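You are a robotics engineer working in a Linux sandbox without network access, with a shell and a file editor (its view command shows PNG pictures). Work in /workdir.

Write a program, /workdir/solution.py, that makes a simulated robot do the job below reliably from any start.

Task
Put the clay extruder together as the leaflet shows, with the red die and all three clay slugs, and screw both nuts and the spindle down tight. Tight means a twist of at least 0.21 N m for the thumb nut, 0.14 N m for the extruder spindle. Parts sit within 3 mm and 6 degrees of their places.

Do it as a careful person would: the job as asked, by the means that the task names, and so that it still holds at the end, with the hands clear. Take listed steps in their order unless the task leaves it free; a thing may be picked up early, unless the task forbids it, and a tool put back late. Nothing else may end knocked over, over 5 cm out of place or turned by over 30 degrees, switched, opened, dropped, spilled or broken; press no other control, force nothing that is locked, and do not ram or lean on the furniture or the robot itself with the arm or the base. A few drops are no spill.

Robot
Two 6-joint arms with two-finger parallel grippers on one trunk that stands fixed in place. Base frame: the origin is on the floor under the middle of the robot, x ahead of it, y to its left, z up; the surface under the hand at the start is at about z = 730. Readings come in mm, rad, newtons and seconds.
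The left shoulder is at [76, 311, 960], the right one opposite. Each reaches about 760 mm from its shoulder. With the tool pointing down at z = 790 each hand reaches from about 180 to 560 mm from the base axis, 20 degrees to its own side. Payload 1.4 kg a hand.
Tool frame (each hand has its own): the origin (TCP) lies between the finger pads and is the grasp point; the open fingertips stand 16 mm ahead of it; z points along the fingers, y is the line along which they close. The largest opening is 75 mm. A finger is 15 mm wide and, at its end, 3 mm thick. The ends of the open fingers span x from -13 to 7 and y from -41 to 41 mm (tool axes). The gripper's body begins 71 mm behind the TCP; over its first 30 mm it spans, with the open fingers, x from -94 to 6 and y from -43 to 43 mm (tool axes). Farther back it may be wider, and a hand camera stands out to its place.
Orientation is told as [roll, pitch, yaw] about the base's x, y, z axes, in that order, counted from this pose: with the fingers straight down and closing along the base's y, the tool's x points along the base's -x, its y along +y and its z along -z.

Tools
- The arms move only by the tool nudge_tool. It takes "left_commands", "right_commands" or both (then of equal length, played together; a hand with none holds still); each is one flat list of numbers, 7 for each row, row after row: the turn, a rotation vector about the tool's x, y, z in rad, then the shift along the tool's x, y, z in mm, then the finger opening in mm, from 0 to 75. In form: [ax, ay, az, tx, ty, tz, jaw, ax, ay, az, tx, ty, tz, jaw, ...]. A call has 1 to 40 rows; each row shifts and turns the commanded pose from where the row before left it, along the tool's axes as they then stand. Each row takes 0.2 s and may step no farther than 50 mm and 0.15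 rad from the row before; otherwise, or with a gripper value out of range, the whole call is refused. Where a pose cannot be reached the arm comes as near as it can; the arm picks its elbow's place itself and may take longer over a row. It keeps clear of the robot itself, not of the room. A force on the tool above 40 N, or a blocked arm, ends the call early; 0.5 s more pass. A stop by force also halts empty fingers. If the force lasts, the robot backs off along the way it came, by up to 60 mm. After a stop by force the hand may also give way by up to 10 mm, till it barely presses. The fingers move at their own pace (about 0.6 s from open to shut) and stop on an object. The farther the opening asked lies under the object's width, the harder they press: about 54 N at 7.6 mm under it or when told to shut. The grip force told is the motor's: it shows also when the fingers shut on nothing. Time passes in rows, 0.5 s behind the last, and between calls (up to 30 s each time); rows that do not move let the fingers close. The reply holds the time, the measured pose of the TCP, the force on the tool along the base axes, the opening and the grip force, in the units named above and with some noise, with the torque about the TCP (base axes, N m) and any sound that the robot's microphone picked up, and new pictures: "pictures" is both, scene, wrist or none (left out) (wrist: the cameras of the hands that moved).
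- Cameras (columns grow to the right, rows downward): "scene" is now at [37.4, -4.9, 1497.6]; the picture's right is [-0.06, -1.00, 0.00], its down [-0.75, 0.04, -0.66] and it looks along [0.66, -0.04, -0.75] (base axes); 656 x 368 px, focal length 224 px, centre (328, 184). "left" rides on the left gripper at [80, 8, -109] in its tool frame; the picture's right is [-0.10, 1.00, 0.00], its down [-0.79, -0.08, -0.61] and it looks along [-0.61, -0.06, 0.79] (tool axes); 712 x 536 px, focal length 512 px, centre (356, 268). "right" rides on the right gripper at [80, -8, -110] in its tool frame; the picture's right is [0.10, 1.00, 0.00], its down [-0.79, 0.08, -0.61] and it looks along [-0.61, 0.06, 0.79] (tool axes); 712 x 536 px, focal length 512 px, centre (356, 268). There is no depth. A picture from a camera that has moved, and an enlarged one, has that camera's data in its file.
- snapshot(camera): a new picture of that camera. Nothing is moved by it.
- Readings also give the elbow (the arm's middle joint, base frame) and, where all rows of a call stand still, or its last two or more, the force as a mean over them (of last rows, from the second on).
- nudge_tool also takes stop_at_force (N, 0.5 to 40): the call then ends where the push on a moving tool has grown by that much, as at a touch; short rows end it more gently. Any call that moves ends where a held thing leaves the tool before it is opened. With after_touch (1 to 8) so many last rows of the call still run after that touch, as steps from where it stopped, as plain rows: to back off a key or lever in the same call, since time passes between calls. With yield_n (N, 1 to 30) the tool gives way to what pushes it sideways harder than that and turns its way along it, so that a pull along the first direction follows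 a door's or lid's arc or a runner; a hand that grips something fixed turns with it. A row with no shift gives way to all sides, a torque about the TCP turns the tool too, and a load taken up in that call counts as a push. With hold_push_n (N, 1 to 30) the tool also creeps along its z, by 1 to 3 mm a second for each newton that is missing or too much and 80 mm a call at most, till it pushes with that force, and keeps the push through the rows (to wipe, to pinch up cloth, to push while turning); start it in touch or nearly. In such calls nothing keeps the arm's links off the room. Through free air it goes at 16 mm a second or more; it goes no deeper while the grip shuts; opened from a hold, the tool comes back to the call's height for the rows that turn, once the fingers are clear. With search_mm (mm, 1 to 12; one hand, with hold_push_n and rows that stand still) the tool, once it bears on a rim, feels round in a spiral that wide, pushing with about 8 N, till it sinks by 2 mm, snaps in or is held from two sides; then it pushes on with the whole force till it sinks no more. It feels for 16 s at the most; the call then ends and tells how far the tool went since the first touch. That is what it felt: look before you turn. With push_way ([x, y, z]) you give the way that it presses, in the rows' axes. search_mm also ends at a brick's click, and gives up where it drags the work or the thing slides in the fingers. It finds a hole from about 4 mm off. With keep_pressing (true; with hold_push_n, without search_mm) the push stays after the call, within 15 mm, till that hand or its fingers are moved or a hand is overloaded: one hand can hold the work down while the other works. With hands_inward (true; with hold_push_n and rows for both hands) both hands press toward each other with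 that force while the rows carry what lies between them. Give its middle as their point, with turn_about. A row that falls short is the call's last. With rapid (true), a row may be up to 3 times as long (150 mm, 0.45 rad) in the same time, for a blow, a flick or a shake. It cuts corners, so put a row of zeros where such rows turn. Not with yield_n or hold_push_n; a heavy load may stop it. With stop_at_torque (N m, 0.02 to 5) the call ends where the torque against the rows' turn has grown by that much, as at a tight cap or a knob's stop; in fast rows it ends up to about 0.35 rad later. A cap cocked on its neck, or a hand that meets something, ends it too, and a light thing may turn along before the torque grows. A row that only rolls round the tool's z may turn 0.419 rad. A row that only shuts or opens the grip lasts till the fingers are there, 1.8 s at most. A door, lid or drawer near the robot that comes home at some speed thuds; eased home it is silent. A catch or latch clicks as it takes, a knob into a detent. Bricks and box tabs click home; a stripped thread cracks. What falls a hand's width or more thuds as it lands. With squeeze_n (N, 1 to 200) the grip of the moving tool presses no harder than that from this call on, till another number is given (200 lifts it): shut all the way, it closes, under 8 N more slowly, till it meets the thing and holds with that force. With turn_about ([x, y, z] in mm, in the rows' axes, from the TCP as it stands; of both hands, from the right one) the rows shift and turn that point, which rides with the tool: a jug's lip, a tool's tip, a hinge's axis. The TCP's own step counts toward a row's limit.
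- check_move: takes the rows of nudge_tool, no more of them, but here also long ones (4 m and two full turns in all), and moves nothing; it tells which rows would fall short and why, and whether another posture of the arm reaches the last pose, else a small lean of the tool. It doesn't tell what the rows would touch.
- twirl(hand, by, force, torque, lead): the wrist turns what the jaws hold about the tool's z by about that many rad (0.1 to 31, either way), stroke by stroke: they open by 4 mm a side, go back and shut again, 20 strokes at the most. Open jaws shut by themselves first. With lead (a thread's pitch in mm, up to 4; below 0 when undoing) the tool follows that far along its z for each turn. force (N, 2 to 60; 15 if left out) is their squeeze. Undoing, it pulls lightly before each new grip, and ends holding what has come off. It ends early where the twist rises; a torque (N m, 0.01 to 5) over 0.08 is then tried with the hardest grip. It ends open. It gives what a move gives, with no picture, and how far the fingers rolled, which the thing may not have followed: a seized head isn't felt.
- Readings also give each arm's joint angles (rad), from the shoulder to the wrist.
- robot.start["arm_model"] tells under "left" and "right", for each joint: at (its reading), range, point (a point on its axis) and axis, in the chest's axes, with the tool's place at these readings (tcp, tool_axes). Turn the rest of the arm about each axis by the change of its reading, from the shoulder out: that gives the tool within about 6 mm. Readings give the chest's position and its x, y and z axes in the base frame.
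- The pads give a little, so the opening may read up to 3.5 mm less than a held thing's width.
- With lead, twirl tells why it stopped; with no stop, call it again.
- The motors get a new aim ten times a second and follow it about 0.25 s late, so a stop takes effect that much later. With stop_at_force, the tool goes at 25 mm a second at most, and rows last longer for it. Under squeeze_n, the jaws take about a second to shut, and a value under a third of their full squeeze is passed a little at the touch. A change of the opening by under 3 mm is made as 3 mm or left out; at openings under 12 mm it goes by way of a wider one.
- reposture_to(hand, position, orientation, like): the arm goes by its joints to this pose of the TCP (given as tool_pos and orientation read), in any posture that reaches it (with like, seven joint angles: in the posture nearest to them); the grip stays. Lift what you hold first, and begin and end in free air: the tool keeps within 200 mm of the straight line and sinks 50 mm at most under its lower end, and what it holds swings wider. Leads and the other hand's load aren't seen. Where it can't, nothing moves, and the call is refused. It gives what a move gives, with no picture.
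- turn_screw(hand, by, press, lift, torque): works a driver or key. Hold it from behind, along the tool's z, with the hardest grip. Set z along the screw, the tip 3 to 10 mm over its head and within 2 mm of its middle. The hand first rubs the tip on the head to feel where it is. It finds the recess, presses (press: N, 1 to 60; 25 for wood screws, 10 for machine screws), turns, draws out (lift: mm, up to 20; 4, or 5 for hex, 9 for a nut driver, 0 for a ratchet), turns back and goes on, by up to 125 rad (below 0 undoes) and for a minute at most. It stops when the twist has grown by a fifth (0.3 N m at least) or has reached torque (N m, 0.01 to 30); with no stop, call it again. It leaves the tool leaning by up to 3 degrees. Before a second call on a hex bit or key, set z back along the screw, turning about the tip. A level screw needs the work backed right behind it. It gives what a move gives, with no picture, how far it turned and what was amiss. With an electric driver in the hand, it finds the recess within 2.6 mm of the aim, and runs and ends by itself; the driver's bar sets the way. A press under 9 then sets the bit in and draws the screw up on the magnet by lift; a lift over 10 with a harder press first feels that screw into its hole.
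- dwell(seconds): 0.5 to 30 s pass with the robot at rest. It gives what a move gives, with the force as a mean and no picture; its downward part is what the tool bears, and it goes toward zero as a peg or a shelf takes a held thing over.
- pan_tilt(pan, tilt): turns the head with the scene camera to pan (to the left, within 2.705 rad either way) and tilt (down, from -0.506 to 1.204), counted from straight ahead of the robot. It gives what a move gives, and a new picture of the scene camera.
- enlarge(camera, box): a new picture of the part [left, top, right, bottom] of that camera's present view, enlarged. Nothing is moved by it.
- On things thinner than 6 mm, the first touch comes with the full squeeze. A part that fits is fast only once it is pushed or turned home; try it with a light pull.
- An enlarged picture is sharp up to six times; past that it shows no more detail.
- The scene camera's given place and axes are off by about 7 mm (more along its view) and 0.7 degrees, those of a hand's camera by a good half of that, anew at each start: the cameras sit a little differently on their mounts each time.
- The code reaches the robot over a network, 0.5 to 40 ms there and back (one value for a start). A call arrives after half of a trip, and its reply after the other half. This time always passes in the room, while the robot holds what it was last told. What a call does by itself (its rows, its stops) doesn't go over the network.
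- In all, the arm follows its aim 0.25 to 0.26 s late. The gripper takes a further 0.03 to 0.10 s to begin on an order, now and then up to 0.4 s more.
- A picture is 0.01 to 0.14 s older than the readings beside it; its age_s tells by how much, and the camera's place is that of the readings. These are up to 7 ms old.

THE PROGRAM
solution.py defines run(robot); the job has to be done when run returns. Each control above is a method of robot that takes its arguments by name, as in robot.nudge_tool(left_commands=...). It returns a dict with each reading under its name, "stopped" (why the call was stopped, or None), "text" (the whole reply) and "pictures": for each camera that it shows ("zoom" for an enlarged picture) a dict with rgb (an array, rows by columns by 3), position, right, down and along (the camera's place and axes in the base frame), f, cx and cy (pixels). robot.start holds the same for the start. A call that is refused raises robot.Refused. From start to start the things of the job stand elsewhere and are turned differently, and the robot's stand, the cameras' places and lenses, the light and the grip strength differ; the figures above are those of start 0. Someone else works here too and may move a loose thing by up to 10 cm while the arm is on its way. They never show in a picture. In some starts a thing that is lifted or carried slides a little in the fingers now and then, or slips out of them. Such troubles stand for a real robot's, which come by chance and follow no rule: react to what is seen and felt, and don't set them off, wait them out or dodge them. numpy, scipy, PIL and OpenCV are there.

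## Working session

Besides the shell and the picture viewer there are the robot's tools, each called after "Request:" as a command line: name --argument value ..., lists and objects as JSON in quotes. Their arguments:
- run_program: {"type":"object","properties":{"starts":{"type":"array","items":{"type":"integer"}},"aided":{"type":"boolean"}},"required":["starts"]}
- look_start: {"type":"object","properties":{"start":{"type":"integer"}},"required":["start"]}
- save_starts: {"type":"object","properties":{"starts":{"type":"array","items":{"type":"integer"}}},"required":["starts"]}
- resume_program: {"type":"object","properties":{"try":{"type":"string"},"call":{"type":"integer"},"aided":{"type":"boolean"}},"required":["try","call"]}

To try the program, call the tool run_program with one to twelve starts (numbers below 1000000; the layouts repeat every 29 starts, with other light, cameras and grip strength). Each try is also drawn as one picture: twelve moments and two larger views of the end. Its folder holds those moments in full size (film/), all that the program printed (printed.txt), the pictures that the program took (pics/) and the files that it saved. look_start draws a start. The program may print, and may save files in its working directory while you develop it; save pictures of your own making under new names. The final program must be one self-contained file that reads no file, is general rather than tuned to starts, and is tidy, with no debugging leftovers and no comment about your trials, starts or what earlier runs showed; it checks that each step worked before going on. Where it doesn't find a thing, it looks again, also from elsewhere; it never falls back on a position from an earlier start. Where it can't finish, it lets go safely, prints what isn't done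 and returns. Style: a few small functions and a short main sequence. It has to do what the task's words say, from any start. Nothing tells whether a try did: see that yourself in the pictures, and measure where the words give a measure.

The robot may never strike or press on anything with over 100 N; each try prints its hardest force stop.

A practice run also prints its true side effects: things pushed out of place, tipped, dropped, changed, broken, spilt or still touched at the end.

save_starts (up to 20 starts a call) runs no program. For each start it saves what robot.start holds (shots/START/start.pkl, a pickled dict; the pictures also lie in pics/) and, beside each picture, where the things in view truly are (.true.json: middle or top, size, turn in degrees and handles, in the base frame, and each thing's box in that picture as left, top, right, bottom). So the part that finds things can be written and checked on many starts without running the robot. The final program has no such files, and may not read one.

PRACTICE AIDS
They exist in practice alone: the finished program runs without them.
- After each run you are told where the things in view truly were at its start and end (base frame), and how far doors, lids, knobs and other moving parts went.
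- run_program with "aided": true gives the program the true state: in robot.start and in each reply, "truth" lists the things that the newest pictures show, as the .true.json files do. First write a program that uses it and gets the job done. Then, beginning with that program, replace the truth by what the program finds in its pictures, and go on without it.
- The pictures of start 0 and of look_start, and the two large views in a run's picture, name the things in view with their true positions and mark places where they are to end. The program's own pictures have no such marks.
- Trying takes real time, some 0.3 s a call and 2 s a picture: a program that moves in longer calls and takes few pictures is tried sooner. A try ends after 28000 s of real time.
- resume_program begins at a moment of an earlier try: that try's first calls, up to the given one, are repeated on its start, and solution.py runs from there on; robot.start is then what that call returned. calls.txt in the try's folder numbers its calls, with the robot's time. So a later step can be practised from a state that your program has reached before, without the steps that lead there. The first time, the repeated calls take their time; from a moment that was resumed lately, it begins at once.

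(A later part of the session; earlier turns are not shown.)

```bash
cd /workdir && cat src/survey.py src/vision.py
```

```text
from calib import *


# ---------------------------------------------------------------- finding things

Look = collections.namedtuple("Look", "count solid colour leeway tilts")  # one solid's colour against the table's; degrees
ANY_TILT = (0, 15, 30, 48, 68, 90, 115, 145, 180)
LOOKS = {
    "board": Look(1, 0, (-0.22, 0.3, 0.06), (0.2, 0.1, 0.05), (0,)),
    "stand": Look(1, 0, (-0.75, -1.0, 0.19), (0.4, 0.4, 0.15), (0,)),
    "leaflet": Look(1, 1, (-0.9, -0.8, 0.1), (0.4, 0.4, 0.15), (0,)),
    "holder": Look(1, 0, (-0.35, 0.55, 0.1), (0.4, 0.12, 0.05), (0,)),
    "green die": Look(1, 0, (-0.65, -0.56, 0.95), (0.5, 0.5, 0.3), (0, 25)),
    "yellow die": Look(1, 0, (-0.27, 1.7, 0.9), (0.5, 0.5, 0.3), (0, 25)),
    "spindle": Look(1, 2, (-0.67, 1.3, -0.6), (0.5, 0.5, 0.3), (0, 70, 78, 86, 94)),
    "die": Look(1, 0, (-0.67, 1.4, -0.67), (0.5, 0.5, 0.3), ANY_TILT[:6]),
    "yoke": Look(1, 0, (-0.75, -0.9, 0.19), (0.4, 0.45, 0.15), (0, 25, 90, 165)),
    "barrel": Look(1, 1, (-0.6, 0.05, 0.02), (0.4, 0.2, 0.05), (0, 15, 82, 90, 98, 180)),
    "piston": Look(1, 0, (0.1, -0.2, -0.01), (0.25, 0.08, 0.04), ANY_TILT),
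    "slug": Look(3, 0, (-0.6, -0.02, -0.03), (0.25, 0.1, 0.04), ANY_TILT[:6]),
    "nut": Look(2, 1, (-1.0, -0.3, -0.07), (0.45, 0.1, 0.05), ANY_TILT),
}
ROUND = ("holder", "green die", "yellow die", "die", "barrel", "piston", "slug", "nut")
SUPPORTS = ("table", "board", "wall")
BEVELS, LIKELY, SURE = 0.25, 0.16, 0.25
CELL = 4.0
GRID = np.stack(np.meshgrid(np.arange(200, 900, CELL), np.arange(-600, 600, CELL), [TABLE_Z + 28], indexing="ij"), -1)[:, :, 0]


def resting_axes(kind):
    """The ways in which a thing of this kind may lie."""
    return [turn(Z, yaw) @ turn(X, tilt_ * DEG) for tilt_ in LOOKS[kind].tilts
            for yaw in np.linspace(0, 2 * np.pi, int(24 * np.sin(tilt_ * DEG)) + 1 if kind in ROUND else 60, endpoint=False)]


@functools.cache
def painted(kind):
    """Some points within the solid that has the kind's colour."""
    corners = SHAPES[kind].solids[LOOKS[kind].solid].edges()[:, 0]
    points = np.random.default_rng(0).dirichlet(np.full(len(corners), 3 / len(corners)), 30) @ corners
    return points - points.mean(0) + corners.mean(0)


@functools.cache
def girth(kind):
    """How much outline a thing of this kind usually shows."""
    return outline(Thing(kind, np.eye(4), resting=False), np.array([-400, 200, 800]), BEVELS)[2].sum()


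def oddness(thing):
    """Things mostly stand upright, except the spindle."""
    return 0.0 if thing.kind == "spindle" else 0.03 * tilt(thing.pose)


def missing(world, kind):
    return LOOKS[kind].count - sum(t.kind == kind for t in world.things + [arm.load for arm in world.arms if arm.load])


def standing(things):
    return [t for t in things if t.kind not in SUPPORTS]


def mounted(world):
    """The stand and the parts that sit on it."""
    return [world.one("stand")] + [t for t in world.things if not t.resting]


def ground(world, points):
    """The height of the table, the board or the stand's foot under each point."""
    insides = (0.3 - t.distance(points * [1, 1, 0] + (t.pose[2, 3] + PLATE / 2) * Z) / 1.5 for t in world.things if t.kind in ("board", "stand"))
    return TABLE_Z + PLATE * sum(np.clip(inside, 0, 1) for inside in insides)


def rested(world, thing, eye, tipping):
    """The thing, slid along the line of sight, and tipped by steps of so many degrees, till it lies on the ground."""
    ray, around = (thing.middle - eye) / (thing.middle - eye)[2], np.linspace(0, 2 * np.pi, 16, endpoint=False)
    tips = np.r_[np.zeros((1, 6)), np.c_[np.zeros((16, 3)), np.cos(around), np.sin(around), np.zeros(16)]] * DEG
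    for share in (0, 1, 1, 1, 0.6, 0.6, 0.3, 0.3, 0.15, 0.15, 0.07, 0.03):
        poses = motion(tips[:17 if tipping else 1] * share * tipping, thing.middle) @ thing.pose
        points = apply(poses, thing.shape.points)
        rise = ((TABLE_Z if thing.kind == "board" else ground(world, points)) - points[..., 2]).max(1)
        thing = thing.at(shifted(poses[rise.argmin()], 0.6 * rise.min() * ray))
    return thing


def best_matches(view, things, likeness=None, count=5):
    """Slides each of the things across the picture. Gives those that match it best, and the best upright one."""
    kind, radius, rng = things[0].kind, things[0].shape.radius, np.random.default_rng(0)
    scale = view.f / norm(things[0].middle - view.eye)
    blur = min((2.5, 4, 6, 10), key=lambda b: abs(b - 0.07 * radius * scale))
    steps = np.arange(-14, 15) * blur / scale
    shifts = np.array([s for s in itertools.product(steps, steps, [0]) if np.hypot(*s[:2]) < radius]) @ view.pose[:3, :3].T
    offsets, found = view.project(things[0].middle + shifts)[:, None] - view.project(things[0].middle), []
    for thing in things:
        points, tangents, weights = outline(thing.in_the_air(), view.eye, BEVELS)
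        i = rng.choice(len(points), 120, p=weights / weights.sum())
        i = i[~thing.hides(points[i], view.eye)]
        support = edge_support(view, view.project(points[i]) + offsets, edge_normals(view, points[i], tangents[i]), blur)
        merit = (support - 0.25).sum(1) / 120 * weights.sum() / girth(kind) - oddness(thing)
        if likeness:
            merit += 0.3 * likeness(kind, view.project(apply(thing.pose, painted(kind))) + offsets).mean(1)
        found.append((merit.max(), thing.at(shifted(thing.pose, shifts[merit.argmax()]))))
    things = [thing for _, thing in sorted(found, key=lambda f: -f[0])]
    return things[:count] + [t for t in things if tilt(t.pose) < DEG and t not in things[:count]][:1]


def close_fit(world, view, part):
    """How well a close picture shows a part near where the head saw it, and the pose that it shows."""
    others, found = world.all_but(part), []
    ray = unit(part.middle - world.head.sight().eye)
    turned = [part.at(shifted(axes, part.middle - apply(axes, part.shape.middle))) for axes in resting_axes(part.kind) if part.kind in ROUND]
    for guess in [part] + (best_matches(view, turned, count=8) if turned else []):
        spread = spread_of([2.5, 2.5, 4], 0, swing(Z, ray)) + spread_of(0, {"yoke": 3, "spindle": [2, 2, 20]}.get(part.kind, 6), guess.pose[:3, :3])
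        for share in (1, 0.5):
            result = fit([view], [guess.in_the_air()], share * spread, others, edges_of=functools.partial(visible_edges, bevels=BEVELS), guessing=share == 1)
            guess = guess.at(result.move @ guess.pose)
        shown = visible_edges(view, [guess.in_the_air()], others, BEVELS)[2].sum() / girth(part.kind)
        floating = abs((guess.points[:, 2] - ground(world, guess.points)).min())
        found.append(((result.score - 0.3) * shown ** 0.6 - oddness(guess) - 0.01 * max(floating - 7, 0), result.score, guess.pose))
    log('  close', part.kind, ' '.join(f'{a:.2f},{b:.2f},{tilt(T) / DEG:.0f}' for a, b, T in found))
    return max(found, key=lambda f: f[0])[1:]


class Search:
    """Looks for things in one picture."""

    def __init__(self, world, view):
        self.world, self.view, self.pixels = world, view, view.project(GRID)
        self.bare = view.shows(GRID, standing(world.things), depth=-2)
        self.away = np.maximum(sum(t.distance(GRID) for t in world.things if t.kind == "board"), np.zeros(self.bare.shape))
        table = lookup(view.colours, self.pixels) - np.multiply.outer(ground(world, GRID) > TABLE_Z, LOOKS["board"].colour)
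        self.table = np.median(table[self.bare & (self.away < 80)], axis=0)

    def likeness(self, kind, pixels):
        return np.exp(-0.25 * norm((lookup(self.view.colours, pixels) - self.table - LOOKS[kind].colour) / LOOKS[kind].leeway) ** 2)

    def seeds(self, kind):
        """Places that have the kind's colour and edges around, best first."""
        size = np.sqrt(np.prod(painted(kind)[:, :2].std(0))) / CELL
        edges = norm(self.view.edges_at(self.pixels, 4))
        like = self.likeness(kind, self.pixels) * (1 - self.likeness("board", self.pixels)) * self.bare
        merit = cv2.GaussianBlur(like, (0, 0), size) - 0.4 * cv2.GaussianBlur(like, (0, 0), 3 * size)
        merit *= cv2.GaussianBlur(edges * self.bare, (0, 0), 1.5 * size) / (1 + (self.away / 150) ** 2)
        for _ in range(LOOKS[kind].count + 5):
            seed = GRID[np.unravel_index(np.argmax(merit * self.bare), merit.shape)]
            merit[norm(GRID - seed) < 3 * size * CELL] = 0
            yield seed

    def guesses(self, kind, seed):
        """The poses near a seed whose outlines and colour match best."""
        ray, things = (seed - self.view.eye) / (seed - self.view.eye)[2], []
        for axes in resting_axes(kind):
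            inner = apply(axes, painted(kind))
            height = TABLE_Z + PLATE / 2 - apply(axes, SHAPES[kind].points)[:, 2].min() + inner[:, 2].mean()
            things.append(Thing(kind, shifted(axes, seed + ray * (height - seed[2]) - inner.mean(0))))
        return best_matches(self.view, things, self.likeness)

    def evidence(self, thing, trust=0.0):
        """How much the edges and the colour in the picture speak for a thing. A hidden colour counts by the trust."""
        view, others, inner = self.view, self.world.all_but(thing), apply(thing.pose, painted(thing.kind))
        points, tangents, weights = visible_edges(view, [thing.in_the_air()], others, BEVELS)
        if not len(points):
            return 0.0
        pixels, normals = view.project(points)[None], edge_normals(view, points, tangents)
        contrast = abs(self.likeness(thing.kind, pixels + 2 * normals) - self.likeness(thing.kind, pixels - 2 * normals))
        support = np.maximum(edge_support(view, pixels, normals, 1.5), contrast)[0]
        seen = view.shows(inner, standing(others))
        colour = (self.likeness(thing.kind, view.project(inner)[None])[0] @ seen + 3 * trust) / (seen.sum() + 3)
        return (support - 0.3) @ weights / girth(thing.kind) * min(colour / 0.6, 1)

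    def polished(self, thing, tipping, leaning):
        """The thing, laid onto the picture and onto the ground."""
        others, size = self.world.all_but(thing), thing.shape.radius / 30
        for share in (1, 0.3):
            thing = rested(self.world, thing, self.view.eye, tipping)
            spread = spread_of([2 + size, 2 + size, 0.01], [leaning, leaning, 4]) * share
            found = fit([self.view], [thing.in_the_air()], spread, others, edges_of=functools.partial(visible_edges, bevels=BEVELS), guessing=share * size > 1.5)
            thing = thing.at(found.move @ thing.pose)
        return thing

    def best_of(self, guesses):
        """The evidence for the best pose near these guesses, and the thing at that pose. Steady poses are preferred."""
        tries = [(self.polished(t, 0, 0.01), 0.0) for t in guesses if len(LOOKS[t.kind].tilts) == 1]
        if not tries:
            tries = [(self.polished(t, 8, 1), 0.0) for t in guesses] + [(self.polished(t, 0, 5), 0.1) for t in guesses[:3]]
        scores = [self.evidence(thing) - oddness(thing) - doubt for thing, doubt in tries]
        return max(scores), tries[np.argmax(scores)][0]

    def follow(self, group):
        """Shifts a rigid group of things onto the picture. Tells whether it is still there, as far as that shows."""
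        thing, others = group[0], self.world.all_but(*group)
        shown = visible_edges(self.view, [thing.in_the_air()], self.world.all_but(thing), BEVELS)[2].sum() / girth(thing.kind)
        if shown < 0.35:
            return True
        found = fit([self.view], [t.in_the_air() for t in group], spread_of([2, 2, 0.01], [0.01, 0.01, 1]), others,
                    edges_of=functools.partial(visible_edges, bevels=BEVELS), guessing=False)
        for t in group:
            t.pose = found.move @ t.pose
        log('  follow', thing.kind, round(shown, 2), round(self.evidence(thing, 0.6), 2), gap(pose(thing.middle), found.move @ pose(thing.middle))[:2])
        return self.evidence(thing, trust=0.6) > LIKELY * min(shown, 1)

    def board_guess(self):
        """The pose at which the board covers the most of its colour."""
        woody, yaws = self.likeness("board", self.pixels), np.arange(0, 180, 3) * DEG
        offsets = np.mgrid[-90:91, -90:91, 1:2][..., 0].transpose(1, 2, 0) * CELL
        shapes = [np.float32(Thing("board", turn(Z, yaw)).distance(offsets) < 0) for yaw in yaws]
        covers = np.array([cv2.filter2D(woody, -1, shape / shape.sum(), borderType=cv2.BORDER_CONSTANT) for shape in shapes])
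        k, i, j = np.unravel_index(covers.argmax(), covers.shape)
        return Thing("board", turn(Z, yaws[k], GRID[i, j] - SHAPES["board"].middle))

    def find(self, kind):
        """Adds the missing things of a kind to the world."""
        def add(thing):
            if missing(self.world, kind) and all(t.distance(thing.middle) > 3 for t in standing(self.world.things)):
                self.world.things.append(thing)
                self.bare[self.bare] = ~thing.hides(GRID[self.bare], self.view.eye, depth=-2)

        unsure = []
        for seed in self.seeds(kind):
            if not missing(self.world, kind):
                break
            score, thing = self.best_of([self.board_guess()] if kind == "board" else self.guesses(kind, seed))
            log('  seed', kind, seed, round(score, 2), thing.middle, round(tilt(thing.pose) / DEG))
            if score > SURE:
                add(thing)
            elif score > LIKELY and all(t.kind != kind or t.distance(thing.middle) > 10 for t in self.world.mirages):
                unsure.append((score, thing))
        for _, thing in sorted(unsure, key=lambda f: -f[0]):
            add(thing)


def follow_stand(world, view):
    """Keeps track of the stand and what it carries."""
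    group, before = mounted(world), world.things
    if Search(world, view).follow(group):
        return
    world.things = world.all_but(*group)
    Search(world, view).find("stand")
    found, world.things = [t.pose for t in world.things if t.kind == "stand"], before
    log('  STAND LOST', len(found))
    if found:
        move = twin("stand", found[0], group[0].pose) @ inv(group[0].pose)
        for thing in group:
            thing.pose = move @ thing.pose


def twin(kind, goal, like):
    """The goal, turned about its axis as far as a thing of this kind doesn't mind, to be nearest the given pose."""
    T = inv(goal) @ like
    return goal @ turn(Z, np.pi * (T[0, 0] < 0) if kind in ("yoke", "stand") else np.arctan2(T[1, 0] - T[0, 1], T[0, 0] + T[1, 1]))


def update(world, known=()):
    """Brings the world up to date with what the head sees. Gives the cells that it saw bare."""
    x, y, _ = (520, 0, 0) if missing(world, "board") else world.one("board").middle
    view = world.head.mosaic(np.array(list(itertools.product((x - 230, x + 290), (y - 520, y + 520), (TABLE_Z, TABLE_Z + 70)))))
    world.things = [t for t in world.things if t.kind != "clutter"]
    search = Search(world, view)
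    world.things = [t for t in world.things if t in known or t.kind not in LOOKS or t.kind == "stand" or not t.resting or search.follow([t])]
    if missing(world, "board"):
        Search(world, view).find("board")
    if not missing(world, "stand"):
        follow_stand(world, view)
    search = Search(world, view)
    for kind in LOOKS:
        search.find(kind)
    return search.bare


def survey(world, kinds=(), looks=0):
    """Looks at everything with the arms out of the way, and then for things of these kinds that are missing."""
    for arm in world.arms:
        arm.park()
    bare = update(world)
    if missing(world, "board") or missing(world, "stand"):
        raise Trouble("the board with the stand isn't to be seen")
    seek(world, kinds, bare, looks)


def seek(world, kinds, bare, looks):
    """Looks for missing things with the hands' cameras, first where the head can't see."""
    def visible(choice):
        sight = choice[0].sight(choice[1])
        seen = spots[sight.frames(spots, 40) & (unit(sight.eye - spots)[:, 2] > 0.5)]
        return sight.shows(seen, standing(world.things), depth=-8).sum()

    chance = np.exp(-(np.maximum(world.one("board").distance(GRID), 0) / 100) ** 2) * (world.one("stand").distance(GRID) > 0)
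    for _ in range(looks):
        if not any(missing(world, kind) for kind in kinds):
            break
        chance *= np.where(cv2.erode(np.uint8(bare), np.ones((9, 9))), 0.05, 1)
        spots = world.rng.choice(GRID.reshape(-1, 3), 200, p=chance.ravel() / chance.sum())
        choices = [(arm, q) for arm in world.arms for spot in spots[:8] for q in viewpoints(arm, spot, 300, 450, 45, 100, steepest=-0.6)[:4]]
        if choices:
            arm, q = max(choices, key=visible)
            arm.set_jaw(OPEN)
            arm.travel(q, margin=40)
            search = Search(world, arm.view())
            for kind in kinds:
                search.find(kind)
            bare = search.bare
            arm.park()


def prepare(world):
    """Finds the things and learns the errors of arms and cameras."""
    world.things = [t for t in world.things if t.kind == "table"] + [Thing("clutter", pose((720, 0, TABLE_Z)))]
    world.call("pan_tilt", pan=0, tilt=0.95)
    survey(world)
    world.things.append(Thing("wall", pose((500, world.one("board").middle[1] - 740, 0))))
    calibration = Calibration(world)
    calibration.add(world.head.view(world.one("stand").points, 100))
    for arm in world.arms:
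        calibrate(calibration, arm)
        arm.park()
    world.things = [t for t in world.things if t.kind not in LOOKS or t in calibration.anchors]
    survey(world, LOOKS, looks=3)
from geom import *


# ---------------------------------------------------------------- fitting shapes to pictures

OPPONENTS = np.array([[1 / 3, 1.6, -1], [1 / 3, 0, 2], [1 / 3, -1.6, -1]], np.float32)  # RGB to light, red-blue, green-purple
Fit = collections.namedtuple("Fit", "move score firmness")


class Sight:
    """A camera with the lens of a picture, at a pose. The robot's parts block its view, with a berth in mm."""

    def __init__(self, picture, T, blockers, berth=0.1):
        self.f, self.centre = picture["f"], np.array([picture["cx"], picture["cy"]]) - 0.5
        self.size, self.pose, self.blockers, self.berth = np.array(picture["rgb"].shape[1::-1]), T, blockers, berth

    @property
    def eye(self):
        return self.pose[:3, 3]

    def project(self, points):
        q = apply(inv(self.pose), points)
        return self.f * q[..., :2] / np.maximum(q[..., 2:], 1) + self.centre

    def frames(self, points, border=3):
        pixels = self.project(points)
        return ((pixels >= border) & (pixels < self.size - border)).all(-1)

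    def shows(self, points, things=(), depth=0.15):
        """Which points are in the picture, and neither behind the things nor behind the robot."""
        seen = self.frames(points)
        for thing, skin in [(t, depth) for t in things] + [(t, -self.berth) for t in self.blockers]:
            seen[seen] = ~thing.hides(points[seen], self.eye, skin)
        return seen

    def box(self, points, margin):
        """The part of the picture that holds the points, with a margin in mm."""
        pixels, margin = self.project(points), margin * self.f / norm(points.mean(0) - self.eye)
        low = np.clip(pixels.min(0) - margin, 0, self.size - 40)
        return [int(v) for v in (*low, *np.clip(pixels.max(0) + margin, low + 40, self.size))]

    def move(self, by):
        self.pose, self.blockers = by @ self.pose, [t.at(by @ t.pose) for t in self.blockers]


class View(Sight):
    """A picture, with the head or arm that took it and how that stood."""

    def __init__(self, picture, owner, stance, blockers):
        super().__init__(picture, owner.camera_at(stance, owner.errors), blockers, owner.BERTH)
        self.owner, self.stance, self.edge_maps = owner, stance, {}
        self.smooth = cv2.GaussianBlur(picture["rgb"].astype(np.float32) + 14, (0, 0), 0.8)
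        self.colours = np.log(self.smooth) @ OPPONENTS

    def edges_at(self, pixels, blur):
        """The edge strength (0 to 1) at these pixels, as vectors at twice the angle of the edges' normals."""
        step = 1 + (blur >= 4)
        if blur not in self.edge_maps:
            field, power = 0, 0.001
            for channel in range(3):
                image = cv2.GaussianBlur(self.colours[..., channel], (0, 0), 0.5 * blur)[::step, ::step]
                slope = (cv2.Sobel(image, -1, 1, 0) + 1j * cv2.Sobel(image, -1, 0, 1)) * (0.09 * blur / step)
                field += slope ** 2
                power += abs(slope) ** 2
            self.edge_maps[blur] = cv2.GaussianBlur((field / power)[..., None].view(np.float32), (0, 0), 0.6 * blur / step)
        return lookup(self.edge_maps[blur], pixels / step)


def told_pose(picture):
    return pose(picture["position"], rot(rotvec(np.c_[picture["right"], picture["down"], picture["along"]])))


def exposed_like(image, sample):
    """The image, made as bright as a smaller picture of the same things."""
    return image * np.median((sample + 1.0) / (cv2.resize(image, sample.shape[1::-1], interpolation=cv2.INTER_AREA) + 1.0)).astype(np.float32)


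def lookup(image, pixels, border=cv2.BORDER_CONSTANT):
    return cv2.remap(image, pixels.astype(np.float32), None, cv2.INTER_LINEAR, borderMode=border)


def outline(thing, eye, bevels=0.0):
    """The edges of a thing that face the eye: points, directions and weights. Blunt creases get the weight bevels."""
    shape, T = thing.shape, thing.pose
    sight = apply(inv(T), eye) - shape.points
    front1, front2 = (sight * shape.face1).sum(1) > 0, (sight * shape.face2).sum(1) > 0
    weights = shape.lengths * np.where(front1 != front2, 1.0, front1 * np.select([shape.bend > 70 * DEG, shape.bend > 40 * DEG], [0.4, bevels]))
    if thing.resting:
        weights = weights * np.where(shape.points[:, 2] < shape.shaded, 0.1, 1.0)
    i = np.flatnonzero(weights)
    return apply(T, shape.points[i]), shape.tangents[i] @ T[:3, :3].T, weights[i]


def visible_edges(view, things, others, bevels=0.0):
    points, tangents, weights = (np.concatenate(v) for v in zip(*(outline(t, view.eye, bevels) for t in things)))
    seen = view.shows(points, [*things, *others])
    return points[seen], tangents[seen], weights[seen]


def edge_normals(view, points, tangents):
    along = unit(view.project(points + 0.5 * tangents) - view.project(points))
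    return np.stack([-along[..., 1], along[..., 0]], -1)


def edge_support(view, pixels, normals, blur):
    """For stacks of edge points: how strong an edge of the right direction the picture has at each."""
    doubled = np.stack([normals[..., 0] ** 2 - normals[..., 1] ** 2, 2 * normals[..., 0] * normals[..., 1]], -1)
    return (view.edges_at(pixels, blur) * doubled).sum(-1)


def nearest_edges(view, points, normals, reach):
    """How far along its normal each point's best edge lies (pixels), and how clear that edge is (0 to 1)."""
    steps = np.arange(-reach - 1, reach + 1.01, 0.5)
    across = view.project(points)[:, None] + steps[:, None] * normals[:, None]
    along = normals[:, None, ::-1] * [1.5, -1.5]
    profile = sum(lookup(view.smooth, across + k * along, cv2.BORDER_REPLICATE) for k in (-1, 0, 1)) / 3
    rise = profile[:, 2:] - profile[:, :-2]
    contrast, slope = norm(rise / profile[:, 1:-1] @ OPPONENTS), norm(rise @ OPPONENTS)
    before, here, after = slope[:, :-2], slope[:, 1:-1], slope[:, 2:]
    merit = ((here >= before) & (here >= after)) * np.sqrt(contrast[:, 1:-1]) * np.exp(-(steps[2:-2] / reach) ** 2)
    best = np.arange(len(points)), merit.argmax(1)
    fine = 0.25 * (before - after)[best] / np.minimum((before - 2 * here + after)[best], -1e-6)
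    return steps[2:-2][best[1]] + np.clip(fine, -0.25, 0.25), np.minimum(contrast[:, 1:-1][best] / 0.05, 1) * (merit[best] > 0)


def rough_guesses(edges, spread, pivot, count=3):
    """A random search for the motions (in units of the spread) that best lay the edges on the pictures."""
    rng, samples, sways = np.random.default_rng(0), [], []
    for view, (points, tangents, weights) in edges:
        i = rng.choice(len(points), 160, p=weights / weights.sum())
        normals = edge_normals(view, points[i], tangents[i])
        samples.append((view, points[i], normals, np.sqrt(weights.sum())))
        sways.append(edge_slopes(view, points[i], normals, pivot) @ spread)
    sways = np.concatenate(sways)
    stiffness = sways.T @ sways / len(sways)
    guesses = rng.normal(size=(4000, 6)) * 1.2
    for blur in [b for b in (10, 6, 6, 4, 4, 2.5, 2.5) if b < 3 + np.sqrt(np.trace(stiffness))]:
        moves = motion(guesses @ spread.T, pivot)
        merit = sum(share * edge_support(view, view.project(apply(moves, points)), normals, blur).mean(1)
                    for view, points, normals, share in samples) / sum(s[3] for s in samples)
        ranked = guesses[np.argsort(0.004 * (guesses ** 2).sum(1) - merit)[:400]]
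        best = []
        while len(ranked) and len(best) < 25:
            best.append(ranked[0])
            ranked = ranked[(((ranked - ranked[0]) @ stiffness) * (ranked - ranked[0])).sum(1) > (0.4 * blur) ** 2]
        scatter = np.linalg.cholesky(np.linalg.inv(stiffness / (0.3 * blur) ** 2 + 4 * np.eye(6)))
        guesses = np.r_[best, np.repeat(best, 40, axis=0) + rng.normal(size=(40 * len(best), 6)) @ scatter.T]
    return best[:count]


def edge_slopes(view, points, normals, pivot):
    """Pixels that each edge point moves along its normal, for each mm and rad of a motion."""
    q = apply(inv(view.pose), points)
    slope = np.c_[normals, -(normals * q[:, :2]).sum(1) / q[:, 2]] * view.f / q[:, 2:] @ view.pose[:3, :3].T
    return np.c_[slope, np.cross(points - pivot, slope)]


def polish(edges, spread, pivot, guess, reaches):
    """Robust least squares on the edges near a guess: the better guess, the share of edges that fit, their firmness."""
    for reach in reaches:
        move, rows = motion(spread @ guess, pivot), []
        for view, (points, tangents, weights) in edges:
            points = apply(move, points)
            normals = edge_normals(view, points, tangents @ move[:3, :3].T)
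            noise = np.hypot(0.45, 0.2 * view.f / norm(points - view.eye))
            offsets, clear = nearest_edges(view, points, normals, np.ceil(reach * noise.mean()))
            rows.append((edge_slopes(view, points, normals, pivot) / noise[:, None], offsets / noise, clear, weights))
        plain, offsets, clear, weights = (np.concatenate(v) for v in zip(*rows))
        slopes, step = plain @ spread, np.zeros(6)
        for _ in range(4):
            trust = weights / 10 * clear / (1 + ((offsets - slopes @ step) / (0.4 * reach)) ** 2) ** 2
            step = np.linalg.solve(slopes.T @ (slopes * trust[:, None]) + np.eye(6), slopes.T @ (trust * offsets) - guess)
        guess = guess + step
    score = np.average(clear * np.exp(-0.25 * (offsets - slopes @ step) ** 2), weights=weights)
    return guess, score, plain.T @ (plain * trust[:, None])


def fit(views, things, spread, others=(), pivot=None, edges_of=visible_edges, guessing=True):
    """Finds the motion that lays the things' edges on the pictures. The spread's six columns are likely motions."""
    pivot = things[0].middle if pivot is None else pivot

    def edges_at(guess):
        move = motion(spread @ guess, pivot)
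        found = [(v, edges_of(v, [t.at(move @ t.pose) for t in things], others)) for v in views]
        return [(v, (apply(inv(move), p), d @ move[:3, :3], w)) for v, (p, d, w) in found if w.sum() > 15]

    edges = edges_at(np.zeros(6))
    if not edges:
        return Fit(np.eye(4), 0.0, np.zeros((6, 6)))
    tries = [polish(edges, spread, pivot, guess, (6, 4)) for guess in [np.zeros(6)] + (rough_guesses(edges, spread, pivot) if guessing else [])]
    guess = max(tries, key=lambda t: t[1] - 0.004 * t[0] @ t[0])[0]
    guess, score, firmness = polish(edges_at(guess) or edges, spread, pivot, guess, (5, 4, 3, 3))
    return Fit(motion(spread @ guess, pivot), score, firmness)


def spread_of(shift, turn, axes=np.eye(3)):
    """A spread from mm along and degrees about the given axes."""
    return np.kron(np.eye(2), axes) * np.r_[np.broadcast_to(shift, 3), np.broadcast_to(turn, 3) * DEG]
```

```bash
cd /workdir && cat src/geom.py src/kin.py src/calib.py
```

```text
import collections
import functools
import itertools

import cv2
import numpy as np
from scipy.spatial import ConvexHull
from scipy.spatial.transform import Rotation

X, Y, Z = np.eye(3)
DEG = np.pi / 180


class Trouble(Exception):
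    """A step did not work."""


# ---------------------------------------------------------------- poses (4 x 4 matrices; mm, rad)

def norm(v):
    return np.linalg.norm(v, axis=-1)


def unit(v):
    return v / np.maximum(norm(v), 1e-9)[..., None]


def rot(vector):
    return Rotation.from_rotvec(np.reshape(vector, (-1, 3))).as_matrix().reshape(np.shape(vector) + (3,))


def rotvec(matrix):
    return Rotation.from_matrix(np.reshape(matrix, (-1, 3, 3))).as_rotvec().reshape(np.shape(matrix)[:-1])


def pose(place=(0, 0, 0), axes=np.eye(3)):
    """One pose, or a stack of them from stacks of places and axes."""
    T = np.zeros(np.broadcast_shapes(np.shape(place)[:-1], np.shape(axes)[:-2]) + (4, 4))
    T[..., :3, :3], T[..., :3, 3], T[..., 3, 3] = axes, place, 1
    return T


def inv(T):
    return np.linalg.inv(T)


def apply(T, points):
    if T.ndim == 2:
        return np.asarray(points) @ T[:3, :3].T + T[:3, 3]
    return points @ T[..., :3, :3].swapaxes(-1, -2) + T[..., None, :3, 3]


def shifted(T, by):
    return pose(by) @ T


def motion(step, pivot=np.zeros(3)):
    """The motion that turns by step[3:] about the pivot and shifts by step[:3]."""
    R = rot(step[..., 3:])
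    return pose(pivot + step[..., :3] - R @ pivot, R)


def gap(A, B):
    """The shift and the turn that take pose A to pose B."""
    return np.concatenate([B[..., :3, 3] - A[..., :3, 3], rotvec(B[..., :3, :3] @ A[..., :3, :3].swapaxes(-1, -2))], -1)


def between(A, B, share):
    return motion(np.multiply.outer(share, gap(A, B)), A[:3, 3]) @ A


def swing(a, b):
    """The shortest turn that takes direction a to direction b."""
    return rot(unit(np.cross(a, b)) * np.arccos(np.clip(unit(a) @ unit(b), -1, 1)))


def turn(axis, angle, place=(0, 0, 0)):
    return pose(place, rot(np.multiply.outer(angle, axis)))


def tilt(T):
    return np.arccos(np.clip(T[2, 2], -1, 1))


def heading(v):
    return np.arctan2(v[..., 1], v[..., 0])


# ---------------------------------------------------------------- shapes

class Solid:
    """An upright box (size is a pair) or cylinder (size is its diameter), with bevels, bores or six flutes."""

    def __init__(self, size, low, high, x=0.0, bevel=(0, 0), bore=0.0, mouth=0.0, bores_at=(0.0,), flutes=0.0):
        self.half, self.low, self.high, self.x, self.flutes = np.array(size) / 2, low, high, x, flutes
        self.bevel, self.bore, self.mouth, self.bores_at = bevel, bore / 2, mouth, bores_at if bore else ()

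    def distance(self, p):
        x, y = p[..., 0] - self.x, p[..., 1]
        side = np.maximum(abs(x) - self.half[0], abs(y) - self.half[1]) if self.half.ndim else np.hypot(x, y) - self.half
        if self.flutes:
            side = side + self.flutes * np.sin(3 * np.arctan2(y, x)) ** 2
        below, above = self.low - p[..., 2], p[..., 2] - self.high
        d = np.maximum(np.maximum(side, below), above)
        d = np.maximum(d, (side + np.maximum(below + self.bevel[0], above + self.bevel[1])) * 0.7071)
        for at in self.bores_at:
            inside = self.bore - np.hypot(x - at, y)
            d = np.maximum(d, np.maximum(inside, (inside + self.mouth + above) * 0.7071))
        return d

    def ring(self, half, at, inset, z):
        if np.ndim(half):
            corners = (half - inset) * [[1, 1], [-1, 1], [-1, -1], [1, -1]]
        else:
            a = np.linspace(0, 2 * np.pi, 48 if half > 9 else 24, endpoint=False)[:, None]
            corners = (half - inset - self.flutes * np.sin(3 * a) ** 2) * np.c_[np.cos(a), np.sin(a)]
        return np.insert(corners + [self.x + at, 0], 2, z, axis=1)

    def edges(self):
        """For each edge: its two ends and the normals of the two faces that meet there."""
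        under, over = self.bevel
        walls = [(self.half, 0, 1, [(under, self.low), (0, self.low + under), (0, self.high - over), (over, self.high)])]
        walls += [(self.bore, at, -1, [(-self.mouth, self.high), (0, self.high - self.mouth), (0, self.low)]) for at in self.bores_at]
        rows = []
        for half, at, way, profile in walls:
            rings = np.array([self.ring(half, at, inset, z) for inset, z in dict.fromkeys(profile)])
            after = np.roll(rings, -1, axis=1)
            faces = unit(np.cross(after[:-1] - rings[:-1], rings[1:] - rings[:-1]))
            lid = np.broadcast_to(way * Z, rings[:1].shape)
            rows.append(np.stack([rings, after, np.r_[-lid, faces], np.r_[faces, lid]], 2))
            if way > 0:
                rows.append(np.stack([rings[:-1], rings[1:], np.roll(faces, 1, axis=1), faces], 2))
        return np.concatenate([r.reshape(-1, 4, 3) for r in rows])


class Hull:
    """The convex solid round some corner points."""

    def __init__(self, corners):
        self.hull = ConvexHull(corners)
        self.planes = np.unique(self.hull.equations.round(5), axis=0)

    def distance(self, p):
        return (p @ self.planes[:, :3].T + self.planes[:, 3]).max(-1)

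    def edges(self):
        h = self.hull
        return np.array([[*h.points[np.delete(h.simplices[i], k)], h.equations[i, :3], h.equations[j, :3]]
                         for i, around in enumerate(h.neighbors) for k, j in enumerate(around)
                         if i < j and h.equations[i, :3] @ h.equations[j, :3] < 0.9999])


class Shape:
    """Solids joined into one body, with sample points along its edges."""

    def __init__(self, *solids, spacing=3.0, shaded=0.0):
        """Edges lower than shaded drown in the shadow of a body that stands on something."""
        self.solids, self.shaded = solids, shaded
        edges = np.concatenate([s.edges() for s in solids])
        length = norm(edges[:, 1] - edges[:, 0])
        count = np.maximum(np.round(length / spacing).astype(int), 1)
        along = np.concatenate([(np.arange(n) + 0.5) / n for n in count])[:, None]
        a, b, face1, face2 = np.repeat(edges, count, axis=0).transpose(1, 0, 2)
        points = a + along * (b - a)
        bare = np.minimum(self.distance(points + 0.4 * face1 - 0.1 * face2),
                          self.distance(points + 0.4 * face2 - 0.1 * face1)) > 0
        self.points, self.tangents, self.face1, self.face2, self.lengths = (
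            v[bare] for v in (points, unit(b - a), face1, face2, np.repeat(length / count, count)))
        self.bend = np.arccos(np.clip((self.face1 * self.face2).sum(1), -1, 1))
        self.middle = (points.min(0) + points.max(0)) / 2
        self.radius = norm(points - self.middle).max()
        self.spacing = spacing

    def balls(self):
        """Centres and radii of balls that fill the body out to its edges."""
        step = 2 * self.spacing
        rim = self.points[np.unique(np.round(self.points / step), axis=0, return_index=True)[1]]
        grid = np.stack(np.meshgrid(*map(np.arange, self.points.min(0), self.points.max(0), [step / 2] * 3)), -1).reshape(-1, 3)
        depth = -self.distance(grid)
        inner, free = [], depth > 0
        while free.any():
            inner.append(np.argmax(depth * free))
            free &= norm(grid - grid[inner[-1]]) > max(0.8 * depth[inner[-1]], step)
        return np.r_[rim, grid[inner]], np.r_[np.zeros(len(rim)), depth[inner]]

    def distance(self, p):
        return np.min([s.distance(p) for s in self.solids], axis=0)

    def hides(self, points, eye, depth=0.15):
        """Which points lie behind this body, less a skin of that depth, as seen from the eye (all in its own axes)."""
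        ray = unit(eye - points)
        nearest = ((self.middle - points) * ray).sum(1)
        miss = norm(points + nearest[:, None] * ray - self.middle)
        radius = self.radius - depth
        t, end = np.maximum(nearest - radius, 0), np.minimum(nearest + radius, norm(eye - points) - 20)
        hidden = np.zeros(len(points), bool)
        live = np.flatnonzero((miss < radius) & (t < end))
        while len(live):
            d = self.distance(points[live] + t[live, None] * ray[live])
            hidden[live] = d < -depth
            t[live] += np.maximum(d, 1.0)
            live = live[~hidden[live] & (t[live] < end[live])]
        return hidden


class Thing:
    """A shape at a pose."""

    def __init__(self, kind, T, shape=None, resting=True):
        self.kind, self.pose, self.shape, self.resting = kind, T, shape or SHAPES[kind], resting

    def at(self, T):
        return Thing(self.kind, T, self.shape, self.resting)

    def in_the_air(self):
        return Thing(self.kind, self.pose, self.shape, False)

    @property
    def middle(self):
        return apply(self.pose, self.shape.middle)

    @property
    def points(self):
        return apply(self.pose, self.shape.points)

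    def distance(self, points):
        return self.shape.distance(apply(inv(self.pose), points))

    def hides(self, points, eye, depth=0.15):
        back = inv(self.pose)
        return self.shape.hides(apply(back, points), apply(back, eye), depth)


# ---------------------------------------------------------------- the parts and the robot's hand

TABLE_Z = 730.0
PLATE = 12.0  # the thickness of the board and of the stand's foot
POST_X = 56.0


def stand_half(side):
    x = side * POST_X
    return [Solid((27, 31), 12, 55.7, x), Solid((16, 25.8), 45.7, 55.7, side * 38), Solid(15, 55.7, 160, x),
            Solid(7.8, 160, 182, x), Solid(6.7, 182, 184, x, bevel=(0, 0.7))]


SHAPES = {
    "board": Shape(Solid((660, 220), 0, PLATE), spacing=8, shaded=1),
    "table": Shape(Solid((900, 1600), -30, 0), spacing=200),
    "clutter": Shape(Solid((700, 1200), 0, 200), spacing=200),
    "wall": Shape(Solid((2000, 200), 0, 1500), spacing=1000),
    "leaflet": Shape(Hull([(x, y, z) for x, z in ((0, 0), (186, 265), (193, 0)) for y in (-211, 211)]),
                     Hull([(0.7 * z + x, y, z) for x in (-1, 1) for y in (-155, -51) for z in (9, 63)]), spacing=12),
    "holder": Shape(Solid(44, 0, 34, bore=13.5, mouth=1.5), shaded=1),
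    "stand": Shape(Solid((155.6, 103.4), 0, PLATE), Solid(70, 45, 53, bore=33.8), Solid(70, 53, 57, bore=47, mouth=1),
                   *stand_half(-1), *stand_half(1), shaded=3),
    "die": Shape(Solid(46, 0, 14, bevel=(1.2, 1.2)), shaded=2),
    "barrel": Shape(Solid(55, 0, 10, bore=47), Solid(55, 10, 84, bore=40, mouth=1.9), shaded=2),
    "slug": Shape(Solid(38, 0, 22, bevel=(1.1, 1.1)), shaded=2),
    "piston": Shape(Solid(39, 0, 10, bevel=(1, 1)), Solid(22, 10, 23, bevel=(0, 1)), shaded=1.5),
    "yoke": Shape(Solid((144, 29.8), 0.2, 13.9, bore=9.3, bores_at=(-POST_X, POST_X)),
                  Solid(26, 13.9, 20, bore=13.2, mouth=1.2), shaded=1),
    "nut": Shape(Solid(19.6, 0, 4.7), Solid(29.7, 4.7, 19, bevel=(0.9, 1.8)), shaded=4),
    "spindle": Shape(Solid(9.9, 0, 15, bevel=(1, 0)), Solid(11.9, 15, 85.5), Solid(45.7, 85.5, 101, bevel=(0.7, 3), flutes=2.75)),
}
SHAPES["green die"] = SHAPES["yellow die"] = SHAPES["die"]

FINGER_SECTIONS = [(15.5, -6.5, 3), (-12.6, -28.5, 7.4), (-36, -52, 17), (-45, -68, 21), (-51, -88, 24), (-60, -88, 24)]  # z, far x, thickness


def finger(side):
    return Shape(*(Hull([(x, side * y, z) for z, far, thick in pair for x in (far, 7.2) for y in (0, thick)])
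                   for pair in zip(FINGER_SECTIONS, FINGER_SECTIONS[1:])), spacing=5)


FINGERS = {side: finger(side) for side in (-1, 1)}
PALM = Shape(Solid((101, 86), -88, -62, -43.5), Solid((24, 30), -108, -88, -82), Solid(60, -170, -88, -44), spacing=6)
CAMERA = Shape(Hull(apply(turn(Y, -38 * DEG, (86, 0, -117)), list(itertools.product((-10, 10), (-19, 19), (-10, 10))))),
               Solid((90, 26), -122, -112, 30), spacing=4)
from geom import *


# ---------------------------------------------------------------- the arm's kinematics

DOWN = np.diag([-1.0, 1.0, -1.0])
JOINT_LOW = np.array([-2.583, -1.536, 0.30, -1.536, 0.035, -2.059])
JOINT_HIGH = np.array([3.019, 2.059, 3.054, 1.536, 3.107, 2.059])
WRIST_TO_TOOL = pose((-44, 0, -166.3), DOWN)
UPPER_ARM = Shape(Solid((76, 76), -70, 305), spacing=10)
FOREARM = Shape(Hull([(x, y, z + rise) for x, rise in ((-40, 0), (60, 55), (280, 60)) for y in (-40, 40) for z in (-38, 38)]), spacing=10)
WRIST = Shape(Solid((70, 70), -110, 30), Solid((60, 64), -106, -42, 55), spacing=8)
TRUNK = Thing("robot", np.eye(4), Shape(Solid((330, 840), 600, 1000), spacing=100))


def shoulder(side):
    return np.array([60.0, 300.0 * side, 960.0])


def links(side, q):
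    """The poses of upper arm, forearm, wrist and tool at these joint angles."""
    q = np.moveaxis(q, -1, 0)
    upper = turn(Z, q[0], shoulder(side)) @ turn(Y, q[1], (20, 0, 0))
    fore = upper @ turn(Y, q[2] - np.pi / 2, (0, 0, 264))
    wrist = fore @ turn(Y, q[3] - np.pi / 2, (245, 0, 60))
    return upper, fore, wrist, wrist @ turn(X, np.pi / 2 - q[4], (0, 0, -74)) @ turn(Z, -q[5]) @ WRIST_TO_TOOL


def joints_for(side, tool):
    """The joint angles for a tool pose; out of reach, the elbow's angle falls below its limit."""
    hand = tool @ inv(WRIST_TO_TOOL)
    x, y, z = np.moveaxis(hand[..., :3, 3] - shoulder(side), -1, 0)
    swivel = np.arctan2(y, x)
    M = turn(Z, -swivel) @ hand
    pitch = np.arctan2(M[..., 0, 2], M[..., 2, 2])
    out, up = np.hypot(x, y) - 20 + 74 * np.sin(pitch), z + 74 * np.cos(pitch)
    span, upper, fore = np.hypot(out, up), 264, np.hypot(245, 60)
    lift = np.arctan2(out, up) - np.arccos(np.clip((upper ** 2 + span ** 2 - fore ** 2) / (2 * upper * span), -1, 1))
    elbow = np.arctan2(60, 245) + np.arccos(np.clip((span ** 2 - upper ** 2 - fore ** 2) / (2 * upper * fore), -1, 1))
    return np.stack([swivel, lift, elbow, pitch + np.pi - lift - elbow, np.arccos(np.clip(-M[..., 1, 2], -1, 1)),
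                     -np.arctan2(M[..., 1, 0], M[..., 1, 1])], -1)


def joint_room(q):
    """How far the joints are from their limits (rad); the elbow needs more, as the arm goes weak when stretched."""
    return np.minimum((q - JOINT_LOW) * [1, 1, 0.4, 1, 1, 1], JOINT_HIGH - q).min(-1)


def hand_parts(tool, opening):
    """The shapes of a hand, with their poses."""
    return [(FINGERS[side], tool @ pose((0, side * opening / 2, 0))) for side in (-1, 1)] + [(PALM, tool), (CAMERA, tool)]
from arm import *


# ---------------------------------------------------------------- learning the errors of arms and cameras

FINGER_OUTLINE = np.array([[7.34, 23.08, -50.59], [7.11, 7.39, -12.63], [6.65, 2.74, 15.46], [5.77, 0.16, 15.19],
                           [-6.65, -0.26, 12.93], [-40.87, 1.49, -27.26]])
PLAY = spread_of(0.7, 0.15)  # what no model of the errors tells


def fit_mount(arm, views):
    """Finds where the camera sits on the hand, from the outline of the wide open fingers in its pictures."""
    corners = np.array([(FINGER_OUTLINE + [0, OPEN / 2, 0]) * [1, side, 1] for side in (-1, 1)])
    sides = np.diff(corners, axis=1)[:, :, None].repeat(10, axis=2)
    points = (corners[:, :-1, None] + sides * np.linspace(0.12, 0.88, 10)[:, None]).reshape(-1, 3)
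    sides = sides.reshape(-1, 3)
    for view in views:
        view.pose = arm.mount
    found = fit(views, [Thing("robot", np.eye(4), PALM)], spread_of([3, 2, 5], 0.5, arm.mount[:3, :3]), pivot=arm.mount[:3, 3],
                edges_of=lambda view, hand, _: (apply(hand[0].pose, points), unit(sides), norm(sides) / 5))
    if found.score < 0.4:
        raise Trouble(f"the {arm.name} camera doesn't see its fingers")
    arm.mount = inv(found.move) @ arm.mount


class Calibration:
    """One least-squares problem for the errors of head and arms and for the poses of the stand and the board."""

    def __init__(self, world):
        self.world, self.sightings = world, []
        self.anchors = {thing: (thing.at(thing.pose), spread_of([8, 8, slack], [slack / 2, slack / 2, 2]))
                        for thing, slack in ((world.one("stand"), 1.0), (world.one("board"), 0.1))}
        sizes = {owner: len(owner.errors) for owner in (world.head, *world.arms)} | dict.fromkeys(self.anchors, 6)
        self.slots = {key: slice(end - size, end) for (key, size), end in zip(sizes.items(), np.cumsum(list(sizes.values())))}
        self.x = np.concatenate([np.zeros(6) if key in self.anchors else key.errors for key in sizes])
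        self.doubt = np.eye(len(self.x))

    def anchor_pose(self, thing, x):
        first, spread = self.anchors[thing]
        return motion(x[..., self.slots[thing]] @ spread.T, first.middle) @ first.pose

    def seen_as(self, owner, stance, thing, x):
        """The middle of an anchor in a camera's axes, for (a stack of) values of the unknowns."""
        return inv(owner.camera_at(stance, x[..., self.slots[owner]])) @ self.anchor_pose(thing, x) @ pose(thing.shape.middle)

    def likely_motions(self, owner, stance, thing):
        """How far off an anchor may appear in a picture."""
        camera = owner.camera_at(stance, owner.errors)
        moves = gap(thing.pose @ pose(thing.shape.middle), camera @ self.seen_as(owner, stance, thing, self.x + self.doubt))
        return np.linalg.cholesky(moves.T @ moves + 2 * PLAY ** 2)

    def add(self, view):
        """Learns from a picture. Tells whether it showed the stand."""
        for thing in self.anchors:
            view.pose = view.owner.camera_at(view.stance, view.owner.errors)
            found = fit([view], [thing], self.likely_motions(view.owner, view.stance, thing), self.world.all_but(thing))
            log('  cal', thing.kind, round(found.score, 2), gap(pose(thing.middle), found.move @ pose(thing.middle)) / [1, 1, 1, DEG, DEG, DEG])
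            if found.score < 0.45:
                return thing.kind != "stand"
            firmness = found.firmness @ inv(np.eye(6) + PLAY ** 2 @ found.firmness) + 1e-6 * np.eye(6)
            measured = found.move @ thing.pose @ pose(thing.shape.middle)
            self.sightings.append((view.owner, view.stance, thing, view.pose, measured, np.linalg.cholesky(firmness)))
            self.solve()
        return True

    def misses(self, x):
        return np.stack([gap(measured, camera @ self.seen_as(owner, stance, thing, x)) @ weight
                         for owner, stance, thing, camera, measured, weight in self.sightings], -2)

    def solve(self):
        count = len(self.x)
        for round_ in range(4):
            misses = self.misses(self.x + 1e-4 * np.eye(count + 1, count, -1))
            misses *= (1 + (round_ > 0) * norm(misses[0]) ** 2 / 20)[:, None] ** -0.5
            slopes = (misses[1:] - misses[0]).reshape(count, -1) * 1e4
            covariance = inv(slopes @ slopes.T + np.eye(count))
            self.x = self.x - covariance @ (slopes @ misses[0].ravel() + self.x)
        self.doubt = np.linalg.cholesky(covariance).T
        for key, slot in self.slots.items():
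            if key in self.anchors:
                key.pose = self.anchor_pose(key, self.x)
            else:
                key.errors = self.x[slot]


def viewpoints(arm, target, near, far, margin, count=1500, steepest=-0.1):
    """Joint angles, drawn at random, at which the hand is clear of things and its camera has the target in view."""
    rng = arm.world.rng
    toward = heading(target - shoulder(arm.side))
    axes = (turn(Z, toward + rng.normal(0, 0.8, count)) @ turn(Y, -rng.uniform(steepest, steepest + 1.5, count))
            @ turn(X, rng.normal(0, 0.15, count)) @ pose(axes=DOWN))
    sight = unit(np.c_[rng.uniform(-0.15, 0.15, count), rng.uniform(-0.25, 0.05, count), np.ones(count)])
    in_tool = apply(arm.mount, sight * rng.uniform(near, far, (count, 1)))
    q = arm.joints(pose(target) @ axes @ pose(-in_tool))
    q = q[joint_room(q) > 0.12]
    return q[arm.clearance(q, OPEN, enough=margin) >= margin]


def calibrate(calibration, arm, pictures=7):
    """Takes pictures of the stand from the postures that the arm is least sure of."""
    stand = arm.world.one("stand")
    choices, views, good = list(viewpoints(arm, stand.middle, 270, 430, 45, 400))[:80], [], 0
    while choices and len(views) < 2 * pictures and good < pictures:
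        worth = [np.log(np.diag(calibration.likely_motions(arm, q, stand))).sum() - norm((q - arm.q) * TRAVEL) / 250 for q in choices]
        arm.travel(choices.pop(np.argmax(worth)), margin=40)
        views.append(arm.view())
        if len(views) == 2:
            fit_mount(arm, views)
            good += calibration.add(views[0])
        if len(views) >= 2:
            good += calibration.add(views[-1])
    if good < pictures - 2:
        raise Trouble(f"the {arm.name} camera doesn't find the stand")
```

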